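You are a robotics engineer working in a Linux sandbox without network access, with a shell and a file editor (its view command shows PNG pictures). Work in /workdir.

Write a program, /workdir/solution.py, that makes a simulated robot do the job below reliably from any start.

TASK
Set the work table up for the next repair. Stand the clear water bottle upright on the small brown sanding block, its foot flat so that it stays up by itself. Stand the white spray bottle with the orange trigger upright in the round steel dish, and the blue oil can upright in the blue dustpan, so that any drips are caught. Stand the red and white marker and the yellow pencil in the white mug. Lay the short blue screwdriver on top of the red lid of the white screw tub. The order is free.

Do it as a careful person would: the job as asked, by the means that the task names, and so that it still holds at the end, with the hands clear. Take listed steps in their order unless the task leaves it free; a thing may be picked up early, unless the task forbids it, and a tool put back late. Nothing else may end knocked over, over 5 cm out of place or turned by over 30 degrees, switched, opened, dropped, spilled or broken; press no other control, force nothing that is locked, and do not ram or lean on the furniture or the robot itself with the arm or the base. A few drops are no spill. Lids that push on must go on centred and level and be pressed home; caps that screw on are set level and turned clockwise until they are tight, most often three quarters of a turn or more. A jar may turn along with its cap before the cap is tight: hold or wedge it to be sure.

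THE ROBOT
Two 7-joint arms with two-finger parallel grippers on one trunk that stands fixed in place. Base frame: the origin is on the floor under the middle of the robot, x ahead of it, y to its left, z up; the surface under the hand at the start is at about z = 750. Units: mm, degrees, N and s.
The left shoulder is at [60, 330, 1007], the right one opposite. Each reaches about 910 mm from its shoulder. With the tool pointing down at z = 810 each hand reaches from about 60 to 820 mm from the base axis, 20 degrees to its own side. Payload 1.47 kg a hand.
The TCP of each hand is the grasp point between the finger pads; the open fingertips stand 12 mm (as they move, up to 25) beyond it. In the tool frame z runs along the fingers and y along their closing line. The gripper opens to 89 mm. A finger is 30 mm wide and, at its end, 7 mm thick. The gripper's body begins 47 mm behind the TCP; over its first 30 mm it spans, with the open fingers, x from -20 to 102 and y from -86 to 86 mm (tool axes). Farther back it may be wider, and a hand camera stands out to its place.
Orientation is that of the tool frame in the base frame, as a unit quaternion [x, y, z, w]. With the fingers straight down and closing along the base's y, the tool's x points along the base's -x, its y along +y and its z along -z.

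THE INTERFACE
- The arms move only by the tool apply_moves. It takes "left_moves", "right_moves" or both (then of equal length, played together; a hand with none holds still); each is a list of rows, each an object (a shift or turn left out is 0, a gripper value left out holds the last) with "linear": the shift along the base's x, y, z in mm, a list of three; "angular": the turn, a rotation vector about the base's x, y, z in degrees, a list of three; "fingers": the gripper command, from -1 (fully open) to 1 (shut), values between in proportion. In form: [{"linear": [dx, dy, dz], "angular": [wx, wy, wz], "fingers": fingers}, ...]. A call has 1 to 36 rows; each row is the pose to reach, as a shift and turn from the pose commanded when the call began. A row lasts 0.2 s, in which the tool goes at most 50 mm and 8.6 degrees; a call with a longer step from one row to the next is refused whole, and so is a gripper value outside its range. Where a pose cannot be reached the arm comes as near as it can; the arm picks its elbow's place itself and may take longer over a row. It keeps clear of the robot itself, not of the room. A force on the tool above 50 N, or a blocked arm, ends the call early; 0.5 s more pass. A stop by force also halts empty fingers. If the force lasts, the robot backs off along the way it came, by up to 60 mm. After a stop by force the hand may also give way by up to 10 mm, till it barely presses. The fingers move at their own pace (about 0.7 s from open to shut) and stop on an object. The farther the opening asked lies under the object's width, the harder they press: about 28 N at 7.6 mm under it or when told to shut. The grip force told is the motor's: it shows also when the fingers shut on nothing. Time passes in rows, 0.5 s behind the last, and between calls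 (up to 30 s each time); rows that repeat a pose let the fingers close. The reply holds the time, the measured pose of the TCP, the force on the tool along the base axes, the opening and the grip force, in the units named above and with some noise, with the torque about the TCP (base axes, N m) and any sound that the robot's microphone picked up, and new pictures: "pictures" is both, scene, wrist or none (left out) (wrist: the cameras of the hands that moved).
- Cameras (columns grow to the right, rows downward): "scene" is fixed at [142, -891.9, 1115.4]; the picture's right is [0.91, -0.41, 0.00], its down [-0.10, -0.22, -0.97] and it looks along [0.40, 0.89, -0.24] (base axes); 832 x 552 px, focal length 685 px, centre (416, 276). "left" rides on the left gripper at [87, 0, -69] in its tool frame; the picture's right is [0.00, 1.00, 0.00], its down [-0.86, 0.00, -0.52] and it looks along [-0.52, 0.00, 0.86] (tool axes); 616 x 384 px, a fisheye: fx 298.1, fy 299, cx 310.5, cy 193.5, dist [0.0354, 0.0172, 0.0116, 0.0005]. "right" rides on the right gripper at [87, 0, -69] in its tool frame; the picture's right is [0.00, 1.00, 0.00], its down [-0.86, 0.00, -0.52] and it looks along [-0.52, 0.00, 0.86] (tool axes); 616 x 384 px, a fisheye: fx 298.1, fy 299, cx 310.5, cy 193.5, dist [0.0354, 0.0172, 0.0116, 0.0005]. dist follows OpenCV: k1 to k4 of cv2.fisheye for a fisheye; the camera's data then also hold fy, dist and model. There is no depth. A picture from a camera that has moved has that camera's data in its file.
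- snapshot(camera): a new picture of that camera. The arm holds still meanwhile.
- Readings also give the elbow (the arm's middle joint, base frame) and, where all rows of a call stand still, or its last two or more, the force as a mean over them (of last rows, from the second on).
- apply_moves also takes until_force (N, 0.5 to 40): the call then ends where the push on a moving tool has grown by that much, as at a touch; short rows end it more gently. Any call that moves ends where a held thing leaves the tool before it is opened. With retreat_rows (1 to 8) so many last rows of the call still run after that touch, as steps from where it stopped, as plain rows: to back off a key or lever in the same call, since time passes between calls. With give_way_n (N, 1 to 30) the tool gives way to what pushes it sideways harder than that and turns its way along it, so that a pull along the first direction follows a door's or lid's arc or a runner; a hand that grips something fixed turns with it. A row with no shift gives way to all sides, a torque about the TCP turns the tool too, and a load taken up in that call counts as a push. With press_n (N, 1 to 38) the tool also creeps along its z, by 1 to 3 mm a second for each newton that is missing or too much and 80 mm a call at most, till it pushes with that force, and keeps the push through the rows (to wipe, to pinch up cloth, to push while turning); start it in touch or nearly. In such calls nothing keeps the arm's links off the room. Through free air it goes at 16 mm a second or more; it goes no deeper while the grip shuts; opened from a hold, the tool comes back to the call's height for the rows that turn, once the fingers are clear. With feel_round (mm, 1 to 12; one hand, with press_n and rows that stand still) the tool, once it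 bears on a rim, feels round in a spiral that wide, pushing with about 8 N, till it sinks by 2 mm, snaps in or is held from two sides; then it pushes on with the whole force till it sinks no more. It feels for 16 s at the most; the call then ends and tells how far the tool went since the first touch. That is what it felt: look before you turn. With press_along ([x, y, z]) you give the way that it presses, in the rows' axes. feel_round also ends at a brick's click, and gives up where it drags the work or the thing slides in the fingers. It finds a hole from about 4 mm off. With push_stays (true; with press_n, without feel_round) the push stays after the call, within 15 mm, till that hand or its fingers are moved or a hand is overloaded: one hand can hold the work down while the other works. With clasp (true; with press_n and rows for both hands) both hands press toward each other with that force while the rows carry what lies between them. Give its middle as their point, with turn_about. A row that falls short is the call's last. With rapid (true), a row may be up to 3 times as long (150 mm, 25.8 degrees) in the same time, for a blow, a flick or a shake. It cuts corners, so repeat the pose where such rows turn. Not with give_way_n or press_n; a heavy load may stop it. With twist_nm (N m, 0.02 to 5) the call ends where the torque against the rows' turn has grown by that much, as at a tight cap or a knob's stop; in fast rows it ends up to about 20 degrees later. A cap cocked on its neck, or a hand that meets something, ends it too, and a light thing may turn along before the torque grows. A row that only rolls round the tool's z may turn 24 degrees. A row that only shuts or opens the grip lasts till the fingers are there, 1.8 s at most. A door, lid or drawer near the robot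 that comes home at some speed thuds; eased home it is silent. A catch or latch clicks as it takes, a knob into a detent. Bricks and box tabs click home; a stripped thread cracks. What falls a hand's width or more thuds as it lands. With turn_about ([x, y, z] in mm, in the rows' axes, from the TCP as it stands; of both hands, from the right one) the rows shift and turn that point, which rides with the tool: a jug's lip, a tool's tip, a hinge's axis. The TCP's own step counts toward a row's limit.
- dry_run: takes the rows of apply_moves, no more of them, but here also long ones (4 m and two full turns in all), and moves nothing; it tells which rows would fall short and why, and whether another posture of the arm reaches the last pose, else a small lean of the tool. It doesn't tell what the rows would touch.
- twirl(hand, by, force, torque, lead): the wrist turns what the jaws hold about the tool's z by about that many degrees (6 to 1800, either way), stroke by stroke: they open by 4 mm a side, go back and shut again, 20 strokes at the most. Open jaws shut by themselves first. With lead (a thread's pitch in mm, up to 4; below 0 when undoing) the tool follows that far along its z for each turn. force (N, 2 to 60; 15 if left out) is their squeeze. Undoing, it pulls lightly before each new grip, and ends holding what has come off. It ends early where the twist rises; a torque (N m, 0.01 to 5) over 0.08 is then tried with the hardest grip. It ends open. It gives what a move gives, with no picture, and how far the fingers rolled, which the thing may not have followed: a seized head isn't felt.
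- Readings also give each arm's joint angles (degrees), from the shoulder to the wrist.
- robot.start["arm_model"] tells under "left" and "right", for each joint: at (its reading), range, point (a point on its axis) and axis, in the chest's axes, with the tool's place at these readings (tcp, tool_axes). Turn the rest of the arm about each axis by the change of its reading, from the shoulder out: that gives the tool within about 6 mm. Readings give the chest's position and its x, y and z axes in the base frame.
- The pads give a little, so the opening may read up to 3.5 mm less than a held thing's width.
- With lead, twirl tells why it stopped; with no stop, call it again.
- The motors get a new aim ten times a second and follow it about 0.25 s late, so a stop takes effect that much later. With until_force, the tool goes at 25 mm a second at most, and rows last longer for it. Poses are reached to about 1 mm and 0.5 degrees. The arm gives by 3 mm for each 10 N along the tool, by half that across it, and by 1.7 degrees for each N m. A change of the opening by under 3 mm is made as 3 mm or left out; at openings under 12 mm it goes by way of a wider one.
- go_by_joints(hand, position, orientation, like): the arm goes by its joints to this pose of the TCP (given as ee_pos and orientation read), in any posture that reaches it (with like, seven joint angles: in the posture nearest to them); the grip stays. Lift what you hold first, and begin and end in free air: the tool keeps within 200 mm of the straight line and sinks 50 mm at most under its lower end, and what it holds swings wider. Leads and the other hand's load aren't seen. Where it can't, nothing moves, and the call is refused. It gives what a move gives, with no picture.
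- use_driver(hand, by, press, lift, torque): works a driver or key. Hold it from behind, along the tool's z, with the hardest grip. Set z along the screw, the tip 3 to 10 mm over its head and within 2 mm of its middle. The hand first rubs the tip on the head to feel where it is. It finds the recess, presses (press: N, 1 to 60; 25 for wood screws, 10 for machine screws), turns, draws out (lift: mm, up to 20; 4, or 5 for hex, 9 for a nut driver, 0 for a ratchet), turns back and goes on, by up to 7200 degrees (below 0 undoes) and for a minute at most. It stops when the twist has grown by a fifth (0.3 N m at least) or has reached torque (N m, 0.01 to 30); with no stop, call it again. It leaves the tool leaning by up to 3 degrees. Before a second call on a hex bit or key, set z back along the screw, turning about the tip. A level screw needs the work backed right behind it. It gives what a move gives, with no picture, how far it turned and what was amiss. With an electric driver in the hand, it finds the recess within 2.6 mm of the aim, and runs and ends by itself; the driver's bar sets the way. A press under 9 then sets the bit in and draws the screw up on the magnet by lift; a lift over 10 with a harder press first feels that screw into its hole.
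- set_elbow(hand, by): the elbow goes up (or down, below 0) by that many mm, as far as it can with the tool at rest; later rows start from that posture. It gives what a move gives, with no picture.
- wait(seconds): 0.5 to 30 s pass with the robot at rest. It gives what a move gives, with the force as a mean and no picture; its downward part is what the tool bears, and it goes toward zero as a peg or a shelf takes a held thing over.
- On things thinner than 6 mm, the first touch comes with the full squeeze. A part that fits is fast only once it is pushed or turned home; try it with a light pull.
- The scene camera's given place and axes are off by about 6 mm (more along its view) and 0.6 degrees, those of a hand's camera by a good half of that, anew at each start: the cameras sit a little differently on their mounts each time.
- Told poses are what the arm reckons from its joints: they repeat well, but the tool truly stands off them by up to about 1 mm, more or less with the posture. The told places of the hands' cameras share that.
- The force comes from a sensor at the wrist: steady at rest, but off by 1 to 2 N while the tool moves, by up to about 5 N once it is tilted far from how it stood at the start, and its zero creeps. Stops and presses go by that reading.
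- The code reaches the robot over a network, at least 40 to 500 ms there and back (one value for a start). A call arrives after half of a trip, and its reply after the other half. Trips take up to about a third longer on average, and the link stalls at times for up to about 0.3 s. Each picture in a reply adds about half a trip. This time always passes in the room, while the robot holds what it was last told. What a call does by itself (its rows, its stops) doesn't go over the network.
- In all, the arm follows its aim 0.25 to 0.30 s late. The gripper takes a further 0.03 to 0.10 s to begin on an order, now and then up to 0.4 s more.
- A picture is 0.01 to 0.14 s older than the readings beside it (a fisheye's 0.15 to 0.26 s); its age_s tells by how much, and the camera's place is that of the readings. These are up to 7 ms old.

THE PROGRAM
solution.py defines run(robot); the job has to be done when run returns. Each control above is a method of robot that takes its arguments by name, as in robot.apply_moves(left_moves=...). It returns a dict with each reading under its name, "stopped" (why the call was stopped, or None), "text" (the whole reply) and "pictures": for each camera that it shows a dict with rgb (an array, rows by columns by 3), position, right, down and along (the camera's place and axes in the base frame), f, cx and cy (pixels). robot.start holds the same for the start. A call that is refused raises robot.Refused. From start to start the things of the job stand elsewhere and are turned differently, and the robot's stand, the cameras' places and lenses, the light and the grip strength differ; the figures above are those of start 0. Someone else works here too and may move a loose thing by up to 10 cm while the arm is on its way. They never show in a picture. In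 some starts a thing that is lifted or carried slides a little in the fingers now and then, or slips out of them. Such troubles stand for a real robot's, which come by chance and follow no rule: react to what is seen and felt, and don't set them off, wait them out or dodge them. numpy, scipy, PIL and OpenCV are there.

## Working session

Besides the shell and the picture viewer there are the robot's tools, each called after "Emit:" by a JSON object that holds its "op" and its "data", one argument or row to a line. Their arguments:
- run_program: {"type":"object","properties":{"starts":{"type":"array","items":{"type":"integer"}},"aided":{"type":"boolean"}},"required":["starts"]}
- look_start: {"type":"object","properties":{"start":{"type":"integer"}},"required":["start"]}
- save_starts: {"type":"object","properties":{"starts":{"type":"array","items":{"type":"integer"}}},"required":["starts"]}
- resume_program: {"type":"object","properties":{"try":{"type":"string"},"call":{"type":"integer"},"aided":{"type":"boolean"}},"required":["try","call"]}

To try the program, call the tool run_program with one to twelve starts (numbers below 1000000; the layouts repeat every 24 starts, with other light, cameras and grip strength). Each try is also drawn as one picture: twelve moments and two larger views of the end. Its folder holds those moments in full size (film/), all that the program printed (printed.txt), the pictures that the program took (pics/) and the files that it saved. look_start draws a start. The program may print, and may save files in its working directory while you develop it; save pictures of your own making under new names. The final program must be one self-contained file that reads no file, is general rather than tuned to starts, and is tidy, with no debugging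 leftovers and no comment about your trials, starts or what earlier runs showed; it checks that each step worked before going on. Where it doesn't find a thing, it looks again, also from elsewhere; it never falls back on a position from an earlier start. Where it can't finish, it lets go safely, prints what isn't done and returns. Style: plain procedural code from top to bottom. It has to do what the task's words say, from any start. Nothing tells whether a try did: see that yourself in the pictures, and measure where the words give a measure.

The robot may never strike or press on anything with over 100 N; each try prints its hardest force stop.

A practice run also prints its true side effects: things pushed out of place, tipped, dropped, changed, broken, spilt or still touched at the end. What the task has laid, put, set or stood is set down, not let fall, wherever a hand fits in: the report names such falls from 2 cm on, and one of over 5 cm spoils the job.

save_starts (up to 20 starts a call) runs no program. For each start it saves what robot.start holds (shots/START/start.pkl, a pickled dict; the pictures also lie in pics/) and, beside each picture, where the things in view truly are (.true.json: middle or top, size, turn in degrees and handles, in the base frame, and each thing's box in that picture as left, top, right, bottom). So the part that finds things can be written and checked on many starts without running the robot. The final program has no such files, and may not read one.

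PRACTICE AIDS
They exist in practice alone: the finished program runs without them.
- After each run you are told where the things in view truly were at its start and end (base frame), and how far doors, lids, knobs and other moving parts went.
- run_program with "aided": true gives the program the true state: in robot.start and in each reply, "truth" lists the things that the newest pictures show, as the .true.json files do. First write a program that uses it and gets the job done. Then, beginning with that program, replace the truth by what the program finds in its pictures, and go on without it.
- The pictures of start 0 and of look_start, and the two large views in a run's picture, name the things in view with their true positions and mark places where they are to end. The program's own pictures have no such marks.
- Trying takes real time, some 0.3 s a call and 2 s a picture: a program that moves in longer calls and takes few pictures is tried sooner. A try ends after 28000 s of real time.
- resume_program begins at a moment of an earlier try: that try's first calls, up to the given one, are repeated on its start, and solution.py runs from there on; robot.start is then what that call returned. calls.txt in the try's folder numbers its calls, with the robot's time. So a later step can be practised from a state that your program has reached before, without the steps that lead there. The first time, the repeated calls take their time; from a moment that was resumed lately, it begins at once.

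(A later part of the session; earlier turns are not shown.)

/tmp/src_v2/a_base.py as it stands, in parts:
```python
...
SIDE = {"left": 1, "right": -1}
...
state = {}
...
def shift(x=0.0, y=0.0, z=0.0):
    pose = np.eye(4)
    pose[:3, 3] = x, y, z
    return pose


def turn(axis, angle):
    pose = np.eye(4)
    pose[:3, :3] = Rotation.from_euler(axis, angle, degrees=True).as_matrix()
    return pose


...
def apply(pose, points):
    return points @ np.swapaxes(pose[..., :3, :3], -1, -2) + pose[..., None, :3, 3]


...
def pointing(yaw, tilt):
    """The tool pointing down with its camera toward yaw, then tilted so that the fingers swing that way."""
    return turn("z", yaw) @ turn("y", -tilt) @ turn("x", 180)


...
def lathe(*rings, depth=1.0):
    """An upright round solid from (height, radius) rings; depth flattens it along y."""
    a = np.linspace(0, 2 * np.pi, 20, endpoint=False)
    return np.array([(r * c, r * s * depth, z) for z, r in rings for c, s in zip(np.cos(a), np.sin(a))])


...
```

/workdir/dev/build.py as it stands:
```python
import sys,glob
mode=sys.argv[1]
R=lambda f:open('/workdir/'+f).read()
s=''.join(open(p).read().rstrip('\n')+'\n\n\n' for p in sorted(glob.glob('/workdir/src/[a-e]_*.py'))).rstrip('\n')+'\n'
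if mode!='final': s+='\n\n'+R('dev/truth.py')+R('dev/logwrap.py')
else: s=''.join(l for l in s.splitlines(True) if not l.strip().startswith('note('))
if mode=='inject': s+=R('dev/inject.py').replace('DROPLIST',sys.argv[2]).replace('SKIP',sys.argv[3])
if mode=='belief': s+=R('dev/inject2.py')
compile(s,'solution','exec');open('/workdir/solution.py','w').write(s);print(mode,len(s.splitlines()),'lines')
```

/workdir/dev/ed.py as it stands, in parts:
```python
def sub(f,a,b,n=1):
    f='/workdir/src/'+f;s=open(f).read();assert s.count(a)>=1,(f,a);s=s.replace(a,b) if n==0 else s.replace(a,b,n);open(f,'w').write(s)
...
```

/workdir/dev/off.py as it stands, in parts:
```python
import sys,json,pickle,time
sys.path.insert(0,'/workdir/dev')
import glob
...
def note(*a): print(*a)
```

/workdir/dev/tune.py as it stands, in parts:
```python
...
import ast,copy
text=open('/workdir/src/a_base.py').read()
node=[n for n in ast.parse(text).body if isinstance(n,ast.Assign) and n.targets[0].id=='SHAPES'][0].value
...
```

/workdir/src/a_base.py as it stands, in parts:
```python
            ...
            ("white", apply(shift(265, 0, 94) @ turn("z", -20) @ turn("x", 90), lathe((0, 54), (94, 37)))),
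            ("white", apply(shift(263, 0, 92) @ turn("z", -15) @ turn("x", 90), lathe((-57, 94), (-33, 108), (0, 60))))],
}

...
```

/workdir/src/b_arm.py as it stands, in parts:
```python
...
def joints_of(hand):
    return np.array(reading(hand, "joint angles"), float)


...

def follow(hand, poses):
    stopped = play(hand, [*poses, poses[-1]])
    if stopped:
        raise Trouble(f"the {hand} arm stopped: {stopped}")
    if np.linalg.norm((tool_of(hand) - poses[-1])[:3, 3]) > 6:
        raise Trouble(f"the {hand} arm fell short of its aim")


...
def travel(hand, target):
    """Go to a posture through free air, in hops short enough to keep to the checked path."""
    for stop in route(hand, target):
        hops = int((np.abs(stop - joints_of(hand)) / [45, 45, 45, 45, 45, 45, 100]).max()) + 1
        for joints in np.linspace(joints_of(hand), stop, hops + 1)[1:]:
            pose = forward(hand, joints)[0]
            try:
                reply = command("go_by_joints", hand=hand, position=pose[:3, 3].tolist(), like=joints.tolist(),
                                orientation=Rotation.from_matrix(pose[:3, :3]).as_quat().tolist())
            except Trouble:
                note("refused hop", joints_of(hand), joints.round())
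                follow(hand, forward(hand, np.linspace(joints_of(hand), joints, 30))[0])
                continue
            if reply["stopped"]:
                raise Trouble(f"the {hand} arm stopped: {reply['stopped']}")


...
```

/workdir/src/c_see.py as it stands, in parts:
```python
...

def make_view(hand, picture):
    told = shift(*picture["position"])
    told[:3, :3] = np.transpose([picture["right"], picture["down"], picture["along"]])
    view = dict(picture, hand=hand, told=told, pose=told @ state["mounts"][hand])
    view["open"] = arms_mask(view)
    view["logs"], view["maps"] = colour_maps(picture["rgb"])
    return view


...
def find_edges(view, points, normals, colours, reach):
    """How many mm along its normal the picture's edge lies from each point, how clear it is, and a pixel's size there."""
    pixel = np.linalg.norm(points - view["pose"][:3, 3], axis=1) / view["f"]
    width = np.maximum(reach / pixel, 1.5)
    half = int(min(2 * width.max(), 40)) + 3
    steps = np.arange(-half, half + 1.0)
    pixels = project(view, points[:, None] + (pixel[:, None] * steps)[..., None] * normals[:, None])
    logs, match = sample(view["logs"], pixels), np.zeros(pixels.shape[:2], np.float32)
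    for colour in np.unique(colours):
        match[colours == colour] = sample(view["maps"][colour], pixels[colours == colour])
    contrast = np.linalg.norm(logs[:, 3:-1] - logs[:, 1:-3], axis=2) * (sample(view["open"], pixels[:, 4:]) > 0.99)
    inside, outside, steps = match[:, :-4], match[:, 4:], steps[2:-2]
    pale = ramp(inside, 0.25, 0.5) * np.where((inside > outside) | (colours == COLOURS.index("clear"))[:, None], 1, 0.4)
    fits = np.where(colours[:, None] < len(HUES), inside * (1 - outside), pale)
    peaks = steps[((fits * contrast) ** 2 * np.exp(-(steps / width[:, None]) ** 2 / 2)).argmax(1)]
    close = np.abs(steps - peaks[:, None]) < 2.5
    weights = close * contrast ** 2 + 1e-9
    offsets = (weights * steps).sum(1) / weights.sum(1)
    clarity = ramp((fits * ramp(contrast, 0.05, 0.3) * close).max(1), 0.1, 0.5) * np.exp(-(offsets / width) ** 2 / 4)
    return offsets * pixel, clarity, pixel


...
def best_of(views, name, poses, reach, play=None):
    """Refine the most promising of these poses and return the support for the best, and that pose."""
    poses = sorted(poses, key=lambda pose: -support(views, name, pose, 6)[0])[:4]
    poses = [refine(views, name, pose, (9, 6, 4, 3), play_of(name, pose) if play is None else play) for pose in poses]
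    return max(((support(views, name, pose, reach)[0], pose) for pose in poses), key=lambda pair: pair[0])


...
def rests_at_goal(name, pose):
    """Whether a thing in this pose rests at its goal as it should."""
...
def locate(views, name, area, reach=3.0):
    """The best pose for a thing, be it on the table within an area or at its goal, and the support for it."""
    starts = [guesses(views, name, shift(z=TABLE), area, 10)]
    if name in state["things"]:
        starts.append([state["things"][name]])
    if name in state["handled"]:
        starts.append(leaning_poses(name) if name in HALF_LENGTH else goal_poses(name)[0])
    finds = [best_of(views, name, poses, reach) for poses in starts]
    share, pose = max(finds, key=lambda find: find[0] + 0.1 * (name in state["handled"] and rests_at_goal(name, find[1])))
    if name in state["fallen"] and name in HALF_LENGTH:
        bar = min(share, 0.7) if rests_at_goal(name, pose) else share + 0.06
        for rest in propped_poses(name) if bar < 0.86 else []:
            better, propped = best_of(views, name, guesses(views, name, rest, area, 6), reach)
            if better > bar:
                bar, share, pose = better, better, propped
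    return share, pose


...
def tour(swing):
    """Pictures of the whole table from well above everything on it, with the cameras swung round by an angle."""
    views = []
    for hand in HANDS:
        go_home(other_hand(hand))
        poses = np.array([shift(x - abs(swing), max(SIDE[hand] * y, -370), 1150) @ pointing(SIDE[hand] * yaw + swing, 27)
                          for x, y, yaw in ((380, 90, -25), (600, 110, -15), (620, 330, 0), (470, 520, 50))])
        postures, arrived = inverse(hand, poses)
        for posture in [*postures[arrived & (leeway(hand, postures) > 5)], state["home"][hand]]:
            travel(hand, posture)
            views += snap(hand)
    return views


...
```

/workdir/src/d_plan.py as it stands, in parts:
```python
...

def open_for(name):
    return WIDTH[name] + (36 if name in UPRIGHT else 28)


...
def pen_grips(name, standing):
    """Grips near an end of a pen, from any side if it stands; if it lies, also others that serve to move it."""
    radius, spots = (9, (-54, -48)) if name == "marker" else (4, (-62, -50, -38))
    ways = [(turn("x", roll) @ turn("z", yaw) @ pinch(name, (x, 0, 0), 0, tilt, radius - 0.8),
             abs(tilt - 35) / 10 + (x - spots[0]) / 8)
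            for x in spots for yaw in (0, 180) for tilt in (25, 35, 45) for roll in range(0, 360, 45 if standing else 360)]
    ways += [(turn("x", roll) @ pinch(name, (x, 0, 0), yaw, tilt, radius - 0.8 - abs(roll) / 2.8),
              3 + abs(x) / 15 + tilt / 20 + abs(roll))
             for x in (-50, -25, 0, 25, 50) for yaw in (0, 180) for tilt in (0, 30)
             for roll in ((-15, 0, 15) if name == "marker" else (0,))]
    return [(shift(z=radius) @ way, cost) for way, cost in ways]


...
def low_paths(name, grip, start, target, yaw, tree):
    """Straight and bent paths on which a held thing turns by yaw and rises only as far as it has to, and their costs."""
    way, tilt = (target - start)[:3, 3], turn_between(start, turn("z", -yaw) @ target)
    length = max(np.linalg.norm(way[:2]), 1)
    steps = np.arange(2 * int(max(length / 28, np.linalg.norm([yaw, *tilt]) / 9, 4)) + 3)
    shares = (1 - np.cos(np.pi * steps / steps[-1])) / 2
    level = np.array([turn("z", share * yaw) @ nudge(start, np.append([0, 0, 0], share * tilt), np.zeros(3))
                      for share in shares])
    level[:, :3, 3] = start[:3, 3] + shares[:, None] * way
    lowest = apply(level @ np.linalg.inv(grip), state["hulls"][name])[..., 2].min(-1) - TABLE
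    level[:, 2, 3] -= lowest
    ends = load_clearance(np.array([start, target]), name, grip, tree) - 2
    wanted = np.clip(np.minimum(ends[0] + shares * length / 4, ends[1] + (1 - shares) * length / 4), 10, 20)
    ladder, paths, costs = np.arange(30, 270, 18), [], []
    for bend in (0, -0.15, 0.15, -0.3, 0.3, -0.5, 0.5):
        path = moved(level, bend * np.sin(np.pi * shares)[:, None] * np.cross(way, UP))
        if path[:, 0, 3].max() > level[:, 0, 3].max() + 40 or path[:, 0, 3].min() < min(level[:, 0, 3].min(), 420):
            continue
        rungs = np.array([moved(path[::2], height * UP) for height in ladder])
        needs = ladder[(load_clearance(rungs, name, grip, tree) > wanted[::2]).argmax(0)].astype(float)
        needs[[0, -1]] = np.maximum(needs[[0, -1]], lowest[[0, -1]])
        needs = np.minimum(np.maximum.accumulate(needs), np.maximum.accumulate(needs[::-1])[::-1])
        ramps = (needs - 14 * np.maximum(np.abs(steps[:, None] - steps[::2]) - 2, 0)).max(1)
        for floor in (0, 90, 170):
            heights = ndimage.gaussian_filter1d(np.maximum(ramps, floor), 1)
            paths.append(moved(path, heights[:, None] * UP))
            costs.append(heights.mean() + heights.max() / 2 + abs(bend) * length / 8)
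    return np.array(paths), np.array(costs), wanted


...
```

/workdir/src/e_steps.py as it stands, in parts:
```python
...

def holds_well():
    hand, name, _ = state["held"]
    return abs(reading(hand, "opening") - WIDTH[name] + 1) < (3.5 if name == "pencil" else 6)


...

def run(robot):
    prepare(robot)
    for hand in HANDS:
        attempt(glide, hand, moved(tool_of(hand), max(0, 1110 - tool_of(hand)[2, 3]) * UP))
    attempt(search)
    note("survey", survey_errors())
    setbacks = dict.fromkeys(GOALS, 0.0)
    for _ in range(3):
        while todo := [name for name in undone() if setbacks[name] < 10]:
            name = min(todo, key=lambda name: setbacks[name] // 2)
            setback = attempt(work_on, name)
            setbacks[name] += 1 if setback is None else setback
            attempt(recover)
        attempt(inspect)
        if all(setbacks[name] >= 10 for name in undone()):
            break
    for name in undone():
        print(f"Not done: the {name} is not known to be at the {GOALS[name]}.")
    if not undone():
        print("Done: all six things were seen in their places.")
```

```bash
cd /workdir/dev; cat > /tmp/e.py <<'E'
import sys; sys.path.insert(0,'/workdir/dev')
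from ed import *
sub('a_base.py','''            ("white", apply(shift(263, 0, 92) @ turn("z", -15) @ turn("x", 90), lathe((-57, 94), (-33, 108), (0, 60))))],''',
'''            ("white", apply(shift(263, 0, 92) @ turn("z", -15) @ turn("x", 90),
                            lathe((-57, 94), (-33, 108), (0, 60))))],''')
sub('c_see.py','''"""How many mm along its normal the picture's edge lies from each point, how clear it is, and a pixel's size there."""''',
'''"""How far along its normal the picture's edge lies from each point, how clear it is, and a pixel's size there."""''')
sub('c_see.py','''    finds = [best_of(views, name, poses, reach) for poses in starts]
    share, pose = max(finds, key=lambda find: find[0] + 0.1 * (name in state["handled"] and rests_at_goal(name, find[1])))
''','''    finds = [best_of(views, name, poses, reach) for poses in starts]
    favour = [0.1 * (name in state["handled"] and rests_at_goal(name, pose)) for _, pose in finds]
    share, pose = finds[np.argmax(np.add([share for share, _ in finds], favour))]
''')
sub('c_see.py','''        poses = np.array([shift(x - abs(swing), max(SIDE[hand] * y, -370), 1150) @ pointing(SIDE[hand] * yaw + swing, 27)
''','''        side = SIDE[hand]
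        poses = np.array([shift(x - abs(swing), max(side * y, -370), 1150) @ pointing(side * yaw + swing, 27)
''')
sub('d_plan.py','''            for x in spots for yaw in (0, 180) for tilt in (25, 35, 45) for roll in range(0, 360, 45 if standing else 360)]''',
'''            for x in spots for yaw in (0, 180) for tilt in (25, 35, 45)
            for roll in (range(0, 360, 45) if standing else (0,))]''')
sub('d_plan.py','''"""Straight and bent paths on which a held thing turns by yaw and rises only as far as it has to, and their costs."""''',
'''"""Straight and bent paths on which a held thing turns by yaw and rises no more than it must, and their costs."""''')
sub('b_arm.py','''                note("refused hop", joints_of(hand), joints.round())
''','''                note("refused hop", joints_of(hand), joints.round())
                # Where a hop by joints is refused, the same path is sent as rows.
''')
sub('e_steps.py','''def run(robot):
''','''def run(robot):
    """Survey the table, take each thing to its goal, and go over the work until it holds or nothing more helps."""
''')
sub('d_plan.py','''def open_for(name):
''','''def open_for(name):
    """How wide the fingers open to go round a thing."""
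''')
sub('e_steps.py','''def holds_well():
''','''def holds_well():
    """Whether the fingers stand as far apart as the held thing is wide."""
''')
sub('c_see.py','''def make_view(hand, picture):
''','''def make_view(hand, picture):
    """A picture with its camera's corrected pose and the maps that the fitting works on."""
''')
sub('b_arm.py','''def follow(hand, poses):
''','''def follow(hand, poses):
    """Move the tool through these poses and make sure that it arrives."""
''')
E
python /tmp/e.py; python build.py final; cd ..; awk 'length>120{print FILENAME": "FNR": "length": "$0}' solution.py; sed -n 765,800p solution.py; cp solution.py /tmp/final_v1.py
```

```text
final 1390 lines
def rests_at_goal(name, pose):
    """Whether a thing in this pose rests at its goal as it should."""
    goal = GOALS[name]
    pose = np.linalg.inv(state["things"][goal] @ shift(z=FLOOR[goal])) @ pose
    foot = foot_of(name, pose)
    if name in HALF_LENGTH:
        rests, spot = on_end(name, pose) and foot[2] < 20, (foot + middle_of(name, pose)) / 2
    else:
        rests, spot = pose[2, 2] > 0.99 and abs(foot[2]) < 11, foot
    return bool(rests and np.linalg.norm(spot[:2] / LEEWAY[goal]) < 1)


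def locate(views, name, area, reach=3.0):
    """The best pose for a thing, be it on the table within an area or at its goal, and the support for it."""
    starts = [guesses(views, name, shift(z=TABLE), area, 10)]
    if name in state["things"]:
        starts.append([state["things"][name]])
    if name in state["handled"]:
        starts.append(leaning_poses(name) if name in HALF_LENGTH else goal_poses(name)[0])
    finds = [best_of(views, name, poses, reach) for poses in starts]
    favour = [0.1 * (name in state["handled"] and rests_at_goal(name, pose)) for _, pose in finds]
    share, pose = finds[np.argmax(np.add([share for share, _ in finds], favour))]
    if name in state["fallen"] and name in HALF_LENGTH:
        bar = min(share, 0.7) if rests_at_goal(name, pose) else share + 0.06
        for rest in propped_poses(name) if bar < 0.86 else []:
            better, propped = best_of(views, name, guesses(views, name, rest, area, 6), reach)
            if better > bar:
                bar, share, pose = better, better, propped
    return share, pose


def review(views, name, wanted):
    """Follow a thing that may have moved, and tell whether it is seen, missing or hidden."""
    known, enough = state["things"][name], 20 if wanted else 40
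    share, count = support(views, name, known, 3)
    if wanted or (count > enough and share < FAINT):
```

Emit:
{"op": "run_program", "data": {
  "starts": [200,201,202,203,204,205,206,207,208,209,210,211],
  "aided": false
}}

```text
start 200: the program ran to its end; ended at 515 s after 234 calls; force stops 0; side effects: none; picture: runs/015_start200/film.png
truly, at the start (base frame, mm): marker pen middle [443.0, -132.0, 759.0], turned -8.0 degrees; mug middle [643.0, 95.0, 797.0], turned 88.0 degrees; pencil middle [366.0, 11.0, 754.0], turned 169.0 degrees; oil can middle [650.0, 213.0, 843.0], turned -3.0 degrees; dustpan middle [660.0, -162.0, 782.0], turned -90.0 degrees; stubby screwdriver middle [340.0, 98.0, 765.0], turned -174.0 degrees; lid middle [760.0, 40.0, 816.0], turned -90.0 degrees; water bottle middle [400.0, -360.0, 856.0], turned -90.0 degrees; sanding block middle [360.0, -220.0, 765.0], turned -90.0 degrees; degreaser spray middle [426.0, 558.0, 885.0], turned 129.0 degrees; steel parts dish middle [420.0, 286.0, 771.0], turned 177.0 degrees; lid middle [400.0, -360.0, 960.0], turned -90.0 degrees; degreaser spray trigger middle [449.0, 530.0, 975.0], turned to -0.0 degrees (shut 0.0, open 20.0)
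truly, at the end (base frame, mm): marker pen middle [631.0, 64.0, 822.0], turned 51.0 degrees; mug middle [643.0, 95.0, 797.0], turned 88.0 degrees; pencil middle [626.0, 89.0, 828.0], turned -15.0 degrees; oil can middle [644.0, -185.0, 846.0], turned -54.0 degrees; dustpan middle [660.0, -162.0, 782.0], turned -90.0 degrees; stubby screwdriver middle [768.0, 40.0, 836.0], turned 178.0 degrees; lid middle [760.0, 40.0, 816.0], turned -90.0 degrees; water bottle middle [362.0, -222.0, 886.0], turned -58.0 degrees; sanding block middle [360.0, -220.0, 765.0], turned -90.0 degrees; degreaser spray middle [423.0, 284.0, 899.0], turned 91.0 degrees; steel parts dish middle [420.0, 286.0, 771.0], turned 177.0 degrees; degreaser spray trigger middle [423.0, 248.0, 989.0], turned to -0.0 degrees (shut 0.0, open 20.0); lid middle [362.0, -222.0, 990.0], turned -58.0 degrees; base plate middle [606.0, 403.0, 839.0], turned 5.0 degrees; desk fan middle [697.0, 419.0, 841.0], turned 5.0 degrees
truly, parts that move: degreaser spray trigger turns from 0 (shut) to 20 (open) degrees: -0 at the start, -0 to -0 on the way, -0 at the end; speed dial turns from 0 (shut) to 120 (open) degrees: 0 at the start, 0 to 0 on the way, 0 at the end; tilt joint turns from 0 (shut) to 45 (open) degrees: 13.6 at the start, 13.6 to 13.6 on the way, 13.6 at the end
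Done: all six things were seen in their places.

start 201: the program ran to its end; ended at 464 s after 224 calls; force stops 0; side effects: none; picture: runs/015_start201/film.png
truly, at the start (base frame, mm): marker pen middle [400.0, -46.0, 759.0], turned 25.0 degrees; mug middle [668.0, 50.0, 797.0], turned 0.0 degrees; pencil middle [552.0, 101.0, 754.0], turned -77.0 degrees; oil can middle [710.0, 194.0, 843.0], turned -173.0 degrees; dustpan middle [710.0, -162.0, 782.0], turned -90.0 degrees; stubby screwdriver middle [384.0, 111.0, 765.0], turned -54.0 degrees; lid middle [810.0, 40.0, 816.0], turned -90.0 degrees; water bottle middle [450.0, -360.0, 856.0], turned -90.0 degrees; sanding block middle [410.0, -220.0, 765.0], turned -90.0 degrees; degreaser spray middle [522.0, 521.0, 885.0], turned 114.0 degrees; steel parts dish middle [425.0, 321.0, 771.0], turned -61.0 degrees; lid middle [450.0, -360.0, 960.0], turned -90.0 degrees; degreaser spray trigger middle [537.0, 487.0, 975.0], turned to -0.0 degrees (shut 0.0, open 20.0); base plate middle [656.0, 403.0, 839.0], turned 5.0 degrees; desk fan middle [747.0, 419.0, 841.0], turned 5.0 degrees
truly, at the end (base frame, mm): marker pen middle [637.0, 38.0, 822.0], turned -107.0 degrees; mug middle [668.0, 50.0, 797.0], turned 0.0 degrees; pencil middle [639.0, 65.0, 827.0], turned -51.0 degrees; oil can middle [717.0, -236.0, 847.0], turned 107.0 degrees; dustpan middle [710.0, -162.0, 782.0], turned -90.0 degrees; stubby screwdriver middle [818.0, 39.0, 836.0], turned 177.0 degrees; lid middle [810.0, 40.0, 816.0], turned -90.0 degrees; water bottle middle [411.0, -219.0, 886.0], turned -71.0 degrees; sanding block middle [410.0, -220.0, 765.0], turned -90.0 degrees; degreaser spray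 middle [425.0, 319.0, 899.0], turned 90.0 degrees; steel parts dish middle [425.0, 321.0, 771.0], turned -61.0 degrees; degreaser spray trigger middle [426.0, 282.0, 989.0], turned to -0.0 degrees (shut 0.0, open 20.0); lid middle [411.0, -219.0, 990.0], turned -71.0 degrees; base plate middle [656.0, 403.0, 839.0], turned 5.0 degrees
truly, parts that move: degreaser spray trigger turns from 0 (shut) to 20 (open) degrees: -0 at the start, -0 to -0 on the way, -0 at the end; tilt joint turns from 0 (shut) to 45 (open) degrees: 13.6 at the start, 13.6 to 13.6 on the way, 13.6 at the end; speed dial turns from 0 (shut) to 120 (open) degrees: 0 at the start, 0 to 0 on the way, 0 at the end; fan head turns from -40 (shut) to 40 (open) degrees: 30.7 at the start, 30.7 to 30.7 on the way, 30.7 at the end
Done: all six things were seen in their places.

start 202: the program ran to its end; ended at 376 s after 202 calls; force stops 0; side effects: none; picture: runs/015_start202/film.png
truly, at the start (base frame, mm): marker pen middle [479.0, -201.0, 759.0], turned -77.0 degrees; mug middle [668.0, 0.0, 797.0], turned 0.0 degrees; pencil middle [448.0, -26.0, 754.0], turned -102.0 degrees; oil can middle [638.0, 129.0, 843.0], turned 160.0 degrees; dustpan middle [665.0, -276.0, 782.0], turned 92.0 degrees; stubby screwdriver middle [372.0, 73.0, 765.0], turned 105.0 degrees; lid middle [810.0, -10.0, 816.0], turned -90.0 degrees; water bottle middle [450.0, -410.0, 856.0], turned -90.0 degrees; sanding block middle [410.0, -270.0, 765.0], turned -90.0 degrees; degreaser spray middle [411.0, 444.0, 885.0], turned 121.0 degrees; steel parts dish middle [423.0, 239.0, 771.0], turned 107.0 degrees; lid middle [450.0, -410.0, 960.0], turned -90.0 degrees; degreaser spray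 trigger middle [430.0, 412.0, 975.0], turned to -0.0 degrees (shut 0.0, open 20.0)
truly, at the end (base frame, mm): marker pen middle [650.0, -19.0, 823.0], turned 92.0 degrees; mug middle [668.0, 0.0, 797.0], turned 0.0 degrees; pencil middle [631.0, 7.0, 828.0], turned 4.0 degrees; oil can middle [667.0, -250.0, 846.0], turned 94.0 degrees; dustpan middle [665.0, -276.0, 782.0], turned 92.0 degrees; stubby screwdriver middle [817.0, -9.0, 834.0], turned -159.0 degrees; lid middle [810.0, -10.0, 816.0], turned -90.0 degrees; water bottle middle [410.0, -269.0, 886.0], turned -75.0 degrees; sanding block middle [410.0, -270.0, 765.0], turned -90.0 degrees; degreaser spray middle [424.0, 239.0, 899.0], turned 89.0 degrees; steel parts dish middle [423.0, 239.0, 771.0], turned 107.0 degrees; lid middle [410.0, -269.0, 990.0], turned -75.0 degrees; degreaser spray trigger middle [423.0, 202.0, 989.0], turned to -0.0 degrees (shut 0.0, open 20.0); base plate middle [656.0, 353.0, 839.0], turned 5.0 degrees
truly, parts that move: degreaser spray trigger turns from 0 (shut) to 20 (open) degrees: -0 at the start, -0 to -0 on the way, -0 at the end; tilt joint turns from 0 (shut) to 45 (open) degrees: 13.6 at the start, 13.6 to 13.6 on the way, 13.6 at the end; speed dial turns from 0 (shut) to 120 (open) degrees: 0 at the start, 0 to 0 on the way, 0 at the end
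Done: all six things were seen in their places.

start 203: the program ran to its end; ended at 420 s after 203 calls; force stops 0; side effects: none; picture: runs/015_start203/film.png
truly, at the start (base frame, mm): marker pen middle [403.0, 30.0, 759.0], turned 6.0 degrees; mug middle [618.0, 100.0, 797.0], turned 0.0 degrees; pencil middle [502.0, 62.0, 754.0], turned -94.0 degrees; oil can middle [662.0, 228.0, 843.0], turned 9.0 degrees; dustpan middle [639.0, -210.0, 782.0], turned -171.0 degrees; stubby screwdriver middle [386.0, 138.0, 765.0], turned 168.0 degrees; lid middle [760.0, 90.0, 816.0], turned -90.0 degrees; water bottle middle [400.0, -310.0, 856.0], turned -90.0 degrees; sanding block middle [360.0, -170.0, 765.0], turned -90.0 degrees; degreaser spray middle [461.0, 549.0, 885.0], turned 136.0 degrees; steel parts dish middle [452.0, 329.0, 771.0], turned 161.0 degrees; lid middle [400.0, -310.0, 960.0], turned -90.0 degrees; degreaser spray trigger middle [487.0, 524.0, 975.0], turned to -0.0 degrees (shut 0.0, open 20.0); base plate middle [606.0, 453.0, 839.0], turned 5.0 degrees; desk fan middle [697.0, 469.0, 841.0], turned 5.0 degrees
truly, at the end (base frame, mm): marker pen middle [591.0, 85.0, 823.0], turned 60.0 degrees; mug middle [618.0, 100.0, 797.0], turned 0.0 degrees; pencil middle [580.0, 107.0, 829.0], turned -173.0 degrees; oil can middle [600.0, -214.0, 847.0], turned 118.0 degrees; dustpan middle [639.0, -210.0, 782.0], turned -171.0 degrees; stubby screwdriver middle [756.0, 97.0, 836.0], turned -53.0 degrees; lid middle [760.0, 90.0, 816.0], turned -90.0 degrees; water bottle middle [361.0, -171.0, 886.0], turned -63.0 degrees; sanding block middle [360.0, -170.0, 765.0], turned -90.0 degrees; degreaser spray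 middle [453.0, 325.0, 899.0], turned 110.0 degrees; steel parts dish middle [452.0, 329.0, 771.0], turned 161.0 degrees; degreaser spray trigger middle [466.0, 291.0, 989.0], turned to -0.0 degrees (shut 0.0, open 20.0); lid middle [361.0, -171.0, 990.0], turned -63.0 degrees; base plate middle [606.0, 453.0, 839.0], turned 5.0 degrees; desk fan middle [697.0, 469.0, 841.0], turned 5.0 degrees
truly, parts that move: degreaser spray trigger turns from 0 (shut) to 20 (open) degrees: -0 at the start, -0 to -0 on the way, -0 at the end; speed dial turns from 0 (shut) to 120 (open) degrees: 0 at the start, 0 to 0 on the way, 0 at the end; tilt joint turns from 0 (shut) to 45 (open) degrees: 13.6 at the start, 13.6 to 13.6 on the way, 13.6 at the end
Done: all six things were seen in their places.

start 204: the program ran to its end; ended at 509 s after 238 calls; force stops 0; side effects: none; picture: runs/015_start204/film.png
truly, at the start (base frame, mm): marker pen middle [640.0, -116.0, 759.0], turned -15.0 degrees; mug middle [595.0, -4.0, 797.0], turned -27.0 degrees; pencil middle [374.0, -16.0, 754.0], turned 0.0 degrees; oil can middle [687.0, 161.0, 843.0], turned -163.0 degrees; dustpan middle [634.0, -313.0, 782.0], turned -7.0 degrees; stubby screwdriver middle [328.0, 91.0, 765.0], turned 56.0 degrees; lid middle [760.0, -10.0, 816.0], turned -90.0 degrees; water bottle middle [400.0, -410.0, 856.0], turned -90.0 degrees; sanding block middle [360.0, -270.0, 765.0], turned -90.0 degrees; degreaser spray middle [516.0, 468.0, 885.0], turned -82.0 degrees; steel parts dish middle [424.0, 278.0, 771.0], turned 159.0 degrees; lid middle [400.0, -410.0, 960.0], turned -90.0 degrees; screw middle [619.0, 294.0, 900.0], turned 5.0 degrees; screw middle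 [593.0, 411.0, 900.0], turned 5.0 degrees; degreaser spray trigger middle [511.0, 505.0, 975.0], turned to -0.0 degrees (shut 0.0, open 20.0); base plate middle [606.0, 353.0, 839.0], turned 5.0 degrees
truly, at the end (base frame, mm): marker pen middle [566.0, -9.0, 822.0], turned 42.0 degrees; mug middle [595.0, -4.0, 797.0], turned -27.0 degrees; pencil middle [575.0, 23.0, 828.0], turned -60.0 degrees; oil can middle [707.0, -331.0, 847.0], turned 155.0 degrees; dustpan middle [634.0, -313.0, 782.0], turned -7.0 degrees; stubby screwdriver middle [765.0, -16.0, 836.0], turned 125.0 degrees; lid middle [760.0, -10.0, 816.0], turned -90.0 degrees; water bottle middle [360.0, -269.0, 886.0], turned -65.0 degrees; sanding block middle [360.0, -270.0, 765.0], turned -90.0 degrees; degreaser spray middle [426.0, 280.0, 899.0], turned -106.0 degrees; steel parts dish middle [424.0, 278.0, 771.0], turned 159.0 degrees; degreaser spray trigger middle [436.0, 315.0, 989.0], turned to -0.0 degrees (shut 0.0, open 20.0); lid middle [360.0, -269.0, 990.0], turned -65.0 degrees; base plate middle [606.0, 353.0, 839.0], turned 5.0 degrees; desk fan middle [697.0, 369.0, 841.0], turned 5.0 degrees
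truly, parts that move: degreaser spray trigger turns from 0 (shut) to 20 (open) degrees: -0 at the start, -0 to -0 on the way, -0 at the end; speed dial turns from 0 (shut) to 120 (open) degrees: 0 at the start, 0 to 0 on the way, 0 at the end; tilt joint turns from 0 (shut) to 45 (open) degrees: 13.6 at the start, 13.6 to 13.6 on the way, 13.6 at the end; fan head turns from -40 (shut) to 40 (open) degrees: 30.7 at the start, 30.7 to 30.7 on the way, 30.7 at the end
Trouble: the marker has been moved.
Done: all six things were seen in their places.

start 205: the program ran to its end; ended at 521 s after 263 calls; force stops 0; side effects: none; picture: runs/015_start205/film.png
truly, at the start (base frame, mm): marker pen middle [484.0, -99.0, 759.0], turned 29.0 degrees; mug middle [515.0, 19.0, 797.0], turned 19.0 degrees; pencil middle [319.0, -167.0, 754.0], turned -166.0 degrees; oil can middle [580.0, 130.0, 843.0], turned 0.0 degrees; dustpan middle [618.0, -344.0, 782.0], turned 7.0 degrees; stubby screwdriver middle [273.0, -12.0, 765.0], turned -103.0 degrees; lid middle [710.0, -10.0, 816.0], turned -90.0 degrees; water bottle middle [350.0, -410.0, 856.0], turned -90.0 degrees; sanding block middle [310.0, -270.0, 765.0], turned -90.0 degrees; degreaser spray middle [403.0, 488.0, 885.0], turned 57.0 degrees; steel parts dish middle [334.0, 233.0, 771.0], turned -50.0 degrees; lid middle [350.0, -410.0, 960.0], turned -90.0 degrees; screw middle [569.0, 294.0, 900.0], turned 5.0 degrees; degreaser spray trigger middle [383.0, 457.0, 975.0], turned to -0.0 degrees (shut 0.0, open 20.0); screw middle [543.0, 411.0, 900.0], turned 5.0 degrees; base plate middle [556.0, 353.0, 839.0], turned 5.0 degrees
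truly, at the end (base frame, mm): marker pen middle [491.0, 5.0, 819.0], turned 40.0 degrees; mug middle [515.0, 19.0, 797.0], turned 19.0 degrees; pencil middle [477.0, 9.0, 829.0], turned 45.0 degrees; oil can middle [646.0, -319.0, 847.0], turned -46.0 degrees; dustpan middle [617.0, -344.0, 782.0], turned 7.0 degrees; stubby screwdriver middle [718.0, -8.0, 834.0], turned -163.0 degrees; lid middle [710.0, -10.0, 816.0], turned -90.0 degrees; water bottle middle [311.0, -271.0, 886.0], turned -69.0 degrees; sanding block middle [310.0, -270.0, 765.0], turned -90.0 degrees; degreaser spray middle [331.0, 232.0, 899.0], turned 20.0 degrees; steel parts dish middle [334.0, 233.0, 771.0], turned -50.0 degrees; lid middle [311.0, -271.0, 990.0], turned -69.0 degrees; degreaser spray trigger middle [296.0, 219.0, 989.0], turned to -0.0 degrees (shut 0.0, open 20.0); base plate middle [556.0, 353.0, 839.0], turned 5.0 degrees; desk fan middle [647.0, 369.0, 841.0], turned 5.0 degrees
truly, parts that move: degreaser spray trigger turns from 0 (shut) to 20 (open) degrees: -0 at the start, -0 to -0 on the way, -0 at the end; tilt joint turns from 0 (shut) to 45 (open) degrees: 13.6 at the start, 13.6 to 13.6 on the way, 13.6 at the end; speed dial turns from 0 (shut) to 120 (open) degrees: 0 at the start, 0 to 0 on the way, 0 at the end
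Trouble: the left arm stopped: stopped in row 6 (left hand): the held thing left the tool; the commanded pose is now the measured one.
Trouble: the spray slid in the fingers.
Done: all six things were seen in their places.

start 206: the program ran to its end; ended at 382 s after 199 calls; force stops 0; side effects: none; picture: runs/015_start206/film.png
truly, at the start (base frame, mm): marker pen middle [414.0, 1.0, 759.0], turned -100.0 degrees; mug middle [536.0, 63.0, 797.0], turned -179.0 degrees; pencil middle [391.0, -101.0, 754.0], turned -177.0 degrees; oil can middle [630.0, 180.0, 843.0], turned 0.0 degrees; dustpan middle [651.0, -218.0, 782.0], turned 91.0 degrees; stubby screwdriver middle [344.0, 129.0, 765.0], turned 8.0 degrees; lid middle [760.0, 40.0, 816.0], turned -90.0 degrees; water bottle middle [400.0, -360.0, 856.0], turned -90.0 degrees; sanding block middle [360.0, -220.0, 765.0], turned -90.0 degrees; degreaser spray middle [546.0, 610.0, 885.0], turned -149.0 degrees; steel parts dish middle [407.0, 267.0, 771.0], turned 70.0 degrees; lid middle [400.0, -360.0, 960.0], turned -90.0 degrees; screw middle [593.0, 461.0, 900.0], turned 5.0 degrees; base plate middle [606.0, 403.0, 839.0], turned 5.0 degrees
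truly, at the end (base frame, mm): marker pen middle [544.0, 50.0, 822.0], turned -126.0 degrees; mug middle [536.0, 63.0, 797.0], turned -179.0 degrees; pencil middle [554.0, 41.0, 830.0], turned -125.0 degrees; oil can middle [611.0, -192.0, 846.0], turned 74.0 degrees; dustpan middle [651.0, -218.0, 782.0], turned 91.0 degrees; stubby screwdriver middle [755.0, 38.0, 836.0], turned 15.0 degrees; lid middle [760.0, 40.0, 816.0], turned -90.0 degrees; water bottle middle [362.0, -218.0, 886.0], turned -57.0 degrees; sanding block middle [360.0, -220.0, 765.0], turned -90.0 degrees; degreaser spray middle [408.0, 267.0, 899.0], turned 164.0 degrees; steel parts dish middle [407.0, 267.0, 771.0], turned 70.0 degrees; degreaser spray trigger middle [443.0, 257.0, 989.0], turned to -0.0 degrees (shut 0.0, open 20.0); lid middle [362.0, -218.0, 990.0], turned -57.0 degrees; base plate middle [606.0, 403.0, 839.0], turned 5.0 degrees; desk fan middle [697.0, 419.0, 841.0], turned 5.0 degrees
truly, parts that move: speed dial turns from 0 (shut) to 120 (open) degrees: 0 at the start, 0 to 0 on the way, 0 at the end; degreaser spray trigger turns from 0 (shut) to 20 (open) degrees: -0 at the start, -0 to -0 on the way, -0 at the end; tilt joint turns from 0 (shut) to 45 (open) degrees: 13.6 at the start, 13.6 to 13.6 on the way, 13.6 at the end; fan head turns from -40 (shut) to 40 (open) degrees: 30.7 at the start, 30.7 to 30.7 on the way, 30.7 at the end
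Done: all six things were seen in their places.

start 207: the program ran to its end; ended at 427 s after 235 calls; force stops 0; side effects: none; picture: runs/015_start207/film.png
truly, at the start (base frame, mm): marker pen middle [427.0, -83.0, 759.0], turned 71.0 degrees; mug middle [668.0, 50.0, 797.0], turned 0.0 degrees; pencil middle [436.0, 33.0, 754.0], turned 0.0 degrees; oil can middle [668.0, 163.0, 843.0], turned 177.0 degrees; dustpan middle [710.0, -162.0, 782.0], turned -90.0 degrees; stubby screwdriver middle [511.0, 75.0, 765.0], turned -176.0 degrees; lid middle [810.0, 40.0, 816.0], turned -90.0 degrees; water bottle middle [450.0, -360.0, 856.0], turned -90.0 degrees; sanding block middle [410.0, -220.0, 765.0], turned -90.0 degrees; degreaser spray middle [529.0, 471.0, 885.0], turned 135.0 degrees; steel parts dish middle [454.0, 211.0, 771.0], turned -23.0 degrees; lid middle [450.0, -360.0, 960.0], turned -90.0 degrees; degreaser spray trigger middle [555.0, 445.0, 975.0], turned to -0.0 degrees (shut 0.0, open 20.0)
truly, at the end (base frame, mm): marker pen middle [635.0, 41.0, 822.0], turned -152.0 degrees; mug middle [668.0, 50.0, 797.0], turned 0.0 degrees; pencil middle [638.0, 65.0, 828.0], turned -33.0 degrees; oil can middle [733.0, -227.0, 847.0], turned 144.0 degrees; dustpan middle [710.0, -162.0, 782.0], turned -90.0 degrees; stubby screwdriver middle [818.0, 42.0, 836.0], turned -161.0 degrees; lid middle [810.0, 40.0, 816.0], turned -90.0 degrees; water bottle middle [409.0, -220.0, 886.0], turned -63.0 degrees; sanding block middle [410.0, -220.0, 765.0], turned -90.0 degrees; degreaser spray middle [453.0, 211.0, 899.0], turned 105.0 degrees; steel parts dish middle [454.0, 211.0, 771.0], turned -23.0 degrees;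 lid middle [409.0, -220.0, 990.0], turned -63.0 degrees; degreaser spray trigger middle [462.0, 175.0, 989.0], turned to -0.0 degrees (shut 0.0, open 20.0); base plate middle [656.0, 403.0, 839.0], turned 5.0 degrees
truly, parts that move: degreaser spray trigger turns from 0 (shut) to 20 (open) degrees: -0 at the start, -0 to -0 on the way, -0 at the end; tilt joint turns from 0 (shut) to 45 (open) degrees: 13.6 at the start, 13.6 to 13.6 on the way, 13.6 at the end; speed dial turns from 0 (shut) to 120 (open) degrees: 0 at the start, 0 to 0 on the way, 0 at the end
Done: all six things were seen in their places.

start 208: the program ran to its end; ended at 438 s after 224 calls; force stops 0; side effects: none; picture: runs/015_start208/film.png
truly, at the start (base frame, mm): marker pen middle [372.0, -117.0, 759.0], turned -71.0 degrees; mug middle [618.0, 0.0, 797.0], turned 0.0 degrees; pencil middle [464.0, 17.0, 754.0], turned -22.0 degrees; oil can middle [682.0, 163.0, 843.0], turned 1.0 degrees; dustpan middle [660.0, -212.0, 782.0], turned -90.0 degrees; stubby screwdriver middle [479.0, 98.0, 765.0], turned -1.0 degrees; lid middle [760.0, -10.0, 816.0], turned -90.0 degrees; water bottle middle [400.0, -410.0, 856.0], turned -90.0 degrees; sanding block middle [360.0, -270.0, 765.0], turned -90.0 degrees; degreaser spray middle [389.0, 574.0, 885.0], turned -56.0 degrees; steel parts dish middle [419.0, 278.0, 771.0], turned 176.0 degrees; lid middle [400.0, -410.0, 960.0], turned -90.0 degrees; base plate middle [606.0, 353.0, 839.0], turned 5.0 degrees; desk fan middle [697.0, 369.0, 841.0], turned 5.0 degrees; degreaser spray trigger middle [368.0, 604.0, 975.0], turned to -0.0 degrees (shut 0.0, open 20.0)
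truly, at the end (base frame, mm): marker pen middle [591.0, 16.0, 822.0], turned -46.0 degrees; mug middle [618.0, 0.0, 797.0], turned 0.0 degrees; pencil middle [600.0, -22.0, 829.0], turned 119.0 degrees; oil can middle [637.0, -243.0, 847.0], turned -37.0 degrees; dustpan middle [660.0, -212.0, 782.0], turned -90.0 degrees; stubby screwdriver middle [754.0, -9.0, 836.0], turned -16.0 degrees; lid middle [761.0, -10.0, 816.0], turned -90.0 degrees; water bottle middle [359.0, -271.0, 886.0], turned -65.0 degrees; sanding block middle [360.0, -270.0, 765.0], turned -90.0 degrees; degreaser spray middle [419.0, 278.0, 899.0], turned -94.0 degrees; steel parts dish middle [419.0, 278.0, 771.0], turned 176.0 degrees; degreaser spray trigger middle [422.0, 314.0, 989.0], turned to -0.0 degrees (shut 0.0, open 20.0); lid middle [359.0, -271.0, 990.0], turned -65.0 degrees; base plate middle [606.0, 353.0, 839.0], turned 5.0 degrees; desk fan middle [697.0, 369.0, 841.0], turned 5.0 degrees
truly, parts that move: degreaser spray trigger turns from 0 (shut) to 20 (open) degrees: -0 at the start, -0 to -0 on the way, -0 at the end; tilt joint turns from 0 (shut) to 45 (open) degrees: 13.6 at the start, 13.6 to 13.6 on the way, 13.6 at the end; speed dial turns from 0 (shut) to 120 (open) degrees: 0 at the start, 0 to 0 on the way, 0 at the end; fan head turns from -40 (shut) to 40 (open) degrees: 30.7 at the start, 30.7 to 30.7 on the way, 30.7 at the end
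Done: all six things were seen in their places.

start 209: the program ran to its end; ended at 529 s after 277 calls; force stops 0; side effects: none; picture: runs/015_start209/film.png
truly, at the start (base frame, mm): marker pen middle [264.0, -96.0, 759.0], turned 87.0 degrees; mug middle [568.0, 0.0, 797.0], turned 0.0 degrees; pencil middle [322.0, -19.0, 754.0], turned -103.0 degrees; oil can middle [611.0, 146.0, 843.0], turned -5.0 degrees; dustpan middle [610.0, -212.0, 782.0], turned -90.0 degrees; stubby screwdriver middle [407.0, 100.0, 765.0], turned 147.0 degrees; lid middle [710.0, -10.0, 816.0], turned -90.0 degrees; water bottle middle [350.0, -410.0, 856.0], turned -90.0 degrees; sanding block middle [310.0, -270.0, 765.0], turned -90.0 degrees; degreaser spray middle [373.0, 446.0, 885.0], turned -32.0 degrees; steel parts dish middle [399.0, 267.0, 771.0], turned 87.0 degrees; lid middle [350.0, -410.0, 960.0], turned -90.0 degrees; degreaser spray trigger middle [342.0, 466.0, 975.0], turned to -0.0 degrees (shut 0.0, open 20.0); base plate middle [556.0, 353.0, 839.0], turned 5.0 degrees; desk fan middle [647.0, 369.0, 841.0], turned 5.0 degrees
truly, at the end (base frame, mm): marker pen middle [540.0, -15.0, 823.0], turned 52.0 degrees; mug middle [568.0, 0.0, 797.0], turned 0.0 degrees; pencil middle [567.0, -11.0, 828.0], turned 118.0 degrees; oil can middle [609.0, -233.0, 846.0], turned -89.0 degrees; dustpan middle [610.0, -212.0, 782.0], turned -90.0 degrees; stubby screwdriver middle [707.0, -19.0, 836.0], turned 71.0 degrees; lid middle [710.0, -10.0, 816.0], turned -90.0 degrees; water bottle middle [310.0, -270.0, 886.0], turned -65.0 degrees; sanding block middle [310.0, -270.0, 765.0], turned -90.0 degrees; degreaser spray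 middle [400.0, 269.0, 899.0], turned -71.0 degrees; steel parts dish middle [399.0, 267.0, 771.0], turned 87.0 degrees; degreaser spray trigger middle [388.0, 304.0, 989.0], turned to -0.0 degrees (shut 0.0, open 20.0); lid middle [310.0, -270.0, 990.0], turned -65.0 degrees; base plate middle [556.0, 353.0, 839.0], turned 5.0 degrees; desk fan middle [647.0, 369.0, 841.0], turned 5.0 degrees
truly, parts that move: degreaser spray trigger turns from 0 (shut) to 20 (open) degrees: -0 at the start, -0 to -0 on the way, -0 at the end; tilt joint turns from 0 (shut) to 45 (open) degrees: 13.6 at the start, 13.6 to 13.6 on the way, 13.6 at the end; speed dial turns from 0 (shut) to 120 (open) degrees: 0 at the start, 0 to 0 on the way, 0 at the end
Trouble: the pencil has been moved.
Trouble: the right arm stopped: stopped in row 6 (right hand): the held thing left the tool; the commanded pose is now the measured one.
Trouble: the spray slid in the fingers.
Done: all six things were seen in their places.

start 210: the program ran to its end; ended at 449 s after 228 calls; force stops 0; side effects: none; picture: runs/015_start210/film.png
truly, at the start (base frame, mm): marker pen middle [544.0, -186.0, 759.0], turned 97.0 degrees; mug middle [668.0, 0.0, 797.0], turned 0.0 degrees; pencil middle [405.0, -28.0, 754.0], turned -30.0 degrees; oil can middle [667.0, 163.0, 843.0], turned 10.0 degrees; dustpan middle [710.0, -212.0, 782.0], turned -90.0 degrees; stubby screwdriver middle [448.0, 86.0, 765.0], turned 9.0 degrees; lid middle [810.0, -10.0, 816.0], turned -90.0 degrees; water bottle middle [450.0, -410.0, 856.0], turned -90.0 degrees; sanding block middle [410.0, -270.0, 765.0], turned -90.0 degrees; degreaser spray middle [415.0, 385.0, 885.0], turned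 -13.0 degrees; steel parts dish middle [437.0, 242.0, 771.0], turned -94.0 degrees; lid middle [450.0, -410.0, 960.0], turned -90.0 degrees; degreaser spray trigger middle [379.0, 394.0, 975.0], turned to -0.0 degrees (shut 0.0, open 20.0)
truly, at the end (base frame, mm): marker pen middle [635.0, -6.0, 822.0], turned -142.0 degrees; mug middle [668.0, 0.0, 797.0], turned 0.0 degrees; pencil middle [659.0, -20.0, 829.0], turned 82.0 degrees; oil can middle [693.0, -239.0, 846.0], turned -51.0 degrees; dustpan middle [710.0, -212.0, 782.0], turned -90.0 degrees; stubby screwdriver middle [804.0, -14.0, 836.0], turned 29.0 degrees; lid middle [810.0, -10.0, 816.0], turned -90.0 degrees; water bottle middle [411.0, -273.0, 886.0], turned -61.0 degrees; sanding block middle [410.0, -270.0, 765.0], turned -90.0 degrees; degreaser spray middle [438.0, 245.0, 899.0], turned -36.0 degrees; steel parts dish middle [437.0, 242.0, 771.0], turned -94.0 degrees; lid middle [411.0, -273.0, 990.0], turned -61.0 degrees; degreaser spray trigger middle [408.0, 267.0, 989.0], turned to -0.0 degrees (shut 0.0, open 20.0); base plate middle [656.0, 353.0, 839.0], turned 5.0 degrees
truly, parts that move: degreaser spray trigger turns from 0 (shut) to 20 (open) degrees: -0 at the start, -0 to -0 on the way, -0 at the end; tilt joint turns from 0 (shut) to 45 (open) degrees: 13.6 at the start, 13.6 to 13.6 on the way, 13.6 at the end; speed dial turns from 0 (shut) to 120 (open) degrees: 0 at the start, 0 to 0 on the way, 0 at the end
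Done: all six things were seen in their places.

start 211: the program ran to its end; ended at 558 s after 278 calls; force stops 0; side effects: none; picture: runs/015_start211/film.png
truly, at the start (base frame, mm): marker pen middle [440.0, -100.0, 759.0], turned 0.0 degrees; mug middle [618.0, 0.0, 797.0], turned 0.0 degrees; pencil middle [404.0, -7.0, 754.0], turned 25.0 degrees; oil can middle [646.0, 149.0, 843.0], turned 6.0 degrees; dustpan middle [670.0, -355.0, 782.0], turned 118.0 degrees; stubby screwdriver middle [441.0, 84.0, 765.0], turned -27.0 degrees; lid middle [760.0, -10.0, 816.0], turned -90.0 degrees; water bottle middle [400.0, -410.0, 856.0], turned -90.0 degrees; sanding block middle [360.0, -270.0, 765.0], turned -90.0 degrees; degreaser spray middle [360.0, 537.0, 885.0], turned -117.0 degrees; steel parts dish middle [434.0, 246.0, 771.0], turned -77.0 degrees; lid middle [400.0, -410.0, 960.0], turned -90.0 degrees; degreaser spray trigger middle [377.0, 570.0, 975.0], turned to -0.0 degrees (shut 0.0, open 20.0); base plate middle [606.0, 353.0, 839.0], turned 5.0 degrees
truly, at the end (base frame, mm): marker pen middle [590.0, -1.0, 818.0], turned 31.0 degrees; mug middle [618.0, 0.0, 797.0], turned 0.0 degrees; pencil middle [588.0, -17.0, 829.0], turned 29.0 degrees; oil can middle [635.0, -287.0, 847.0], turned -63.0 degrees; dustpan middle [670.0, -355.0, 782.0], turned 118.0 degrees; stubby screwdriver middle [753.0, -8.0, 836.0], turned -19.0 degrees; lid middle [761.0, -10.0, 816.0], turned -90.0 degrees; water bottle middle [359.0, -272.0, 886.0], turned -62.0 degrees; sanding block middle [360.0, -270.0, 765.0], turned -90.0 degrees; degreaser spray middle [436.0, 247.0, 899.0], turned -165.0 degrees; steel parts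 dish middle [434.0, 246.0, 771.0], turned -77.0 degrees; lid middle [359.0, -272.0, 990.0], turned -62.0 degrees; degreaser spray trigger middle [471.0, 256.0, 989.0], turned to -0.0 degrees (shut 0.0, open 20.0); base plate middle [606.0, 353.0, 839.0], turned 5.0 degrees; desk fan middle [697.0, 369.0, 841.0], turned 5.0 degrees
truly, parts that move: degreaser spray trigger turns from 0 (shut) to 20 (open) degrees: -0 at the start, -0 to -0 on the way, -0 at the end; speed dial turns from 0 (shut) to 120 (open) degrees: 0 at the start, 0 to 0 on the way, 0 at the end; tilt joint turns from 0 (shut) to 45 (open) degrees: 13.6 at the start, 13.6 to 13.6 on the way, 13.6 at the end; fan head turns from -40 (shut) to 40 (open) degrees: 30.7 at the start, 30.7 to 30.7 on the way, 30.7 at the end
Done: all six things were seen in their places.
```

```bash
cd /workdir/dev; python - <<'E'
import numpy as np
D={200:((644,-185,-54),(660,-162,-90)),201:((717,-236,107),(710,-162,-90)),202:((667,-250,94),(665,-276,92)),203:((600,-214,118),(639,-210,-171)),204:((707,-331,155),(634,-313,-7)),205:((646,-319,-46),(617,-344,7)),206:((611,-192,74),(651,-218,91)),207:((733,-227,144),(710,-162,-90)),208:((637,-243,-37),(660,-212,-90)),209:((609,-233,-89),(610,-212,-90)),210:((693,-239,-51),(710,-212,-90)),211:((635,-287,-63),(670,-355,118))}
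u=lambda a:np.array([np.cos(np.radians(a)),np.sin(np.radians(a))])
for s,(c,p) in D.items():
    tip=np.array(c[:2])-91*u(c[2]);o=np.array(p[:2])+56*u(p[2]);d=tip-o
    l=(round(d@u(p[2])),round(d@u(p[2]+90)));print(s,l,'over pan floor' if -98<l[0]<69 and abs(l[1])<117 else 'OUTSIDE')
E
```

```text
200 (-107, -69) OUTSIDE
201 (105, 34) OUTSIDE
202 (-121, -6) OUTSIDE
203 (-46, 84) over pan floor
204 (105, -37) OUTSIDE
205 (-79, 94) over pan floor
206 (-116, 66) OUTSIDE
207 (62, 97) over pan floor
208 (-80, -96) over pan floor
209 (-126, -3) OUTSIDE
210 (-100, -74) OUTSIDE
211 (111, -3) OUTSIDE
```

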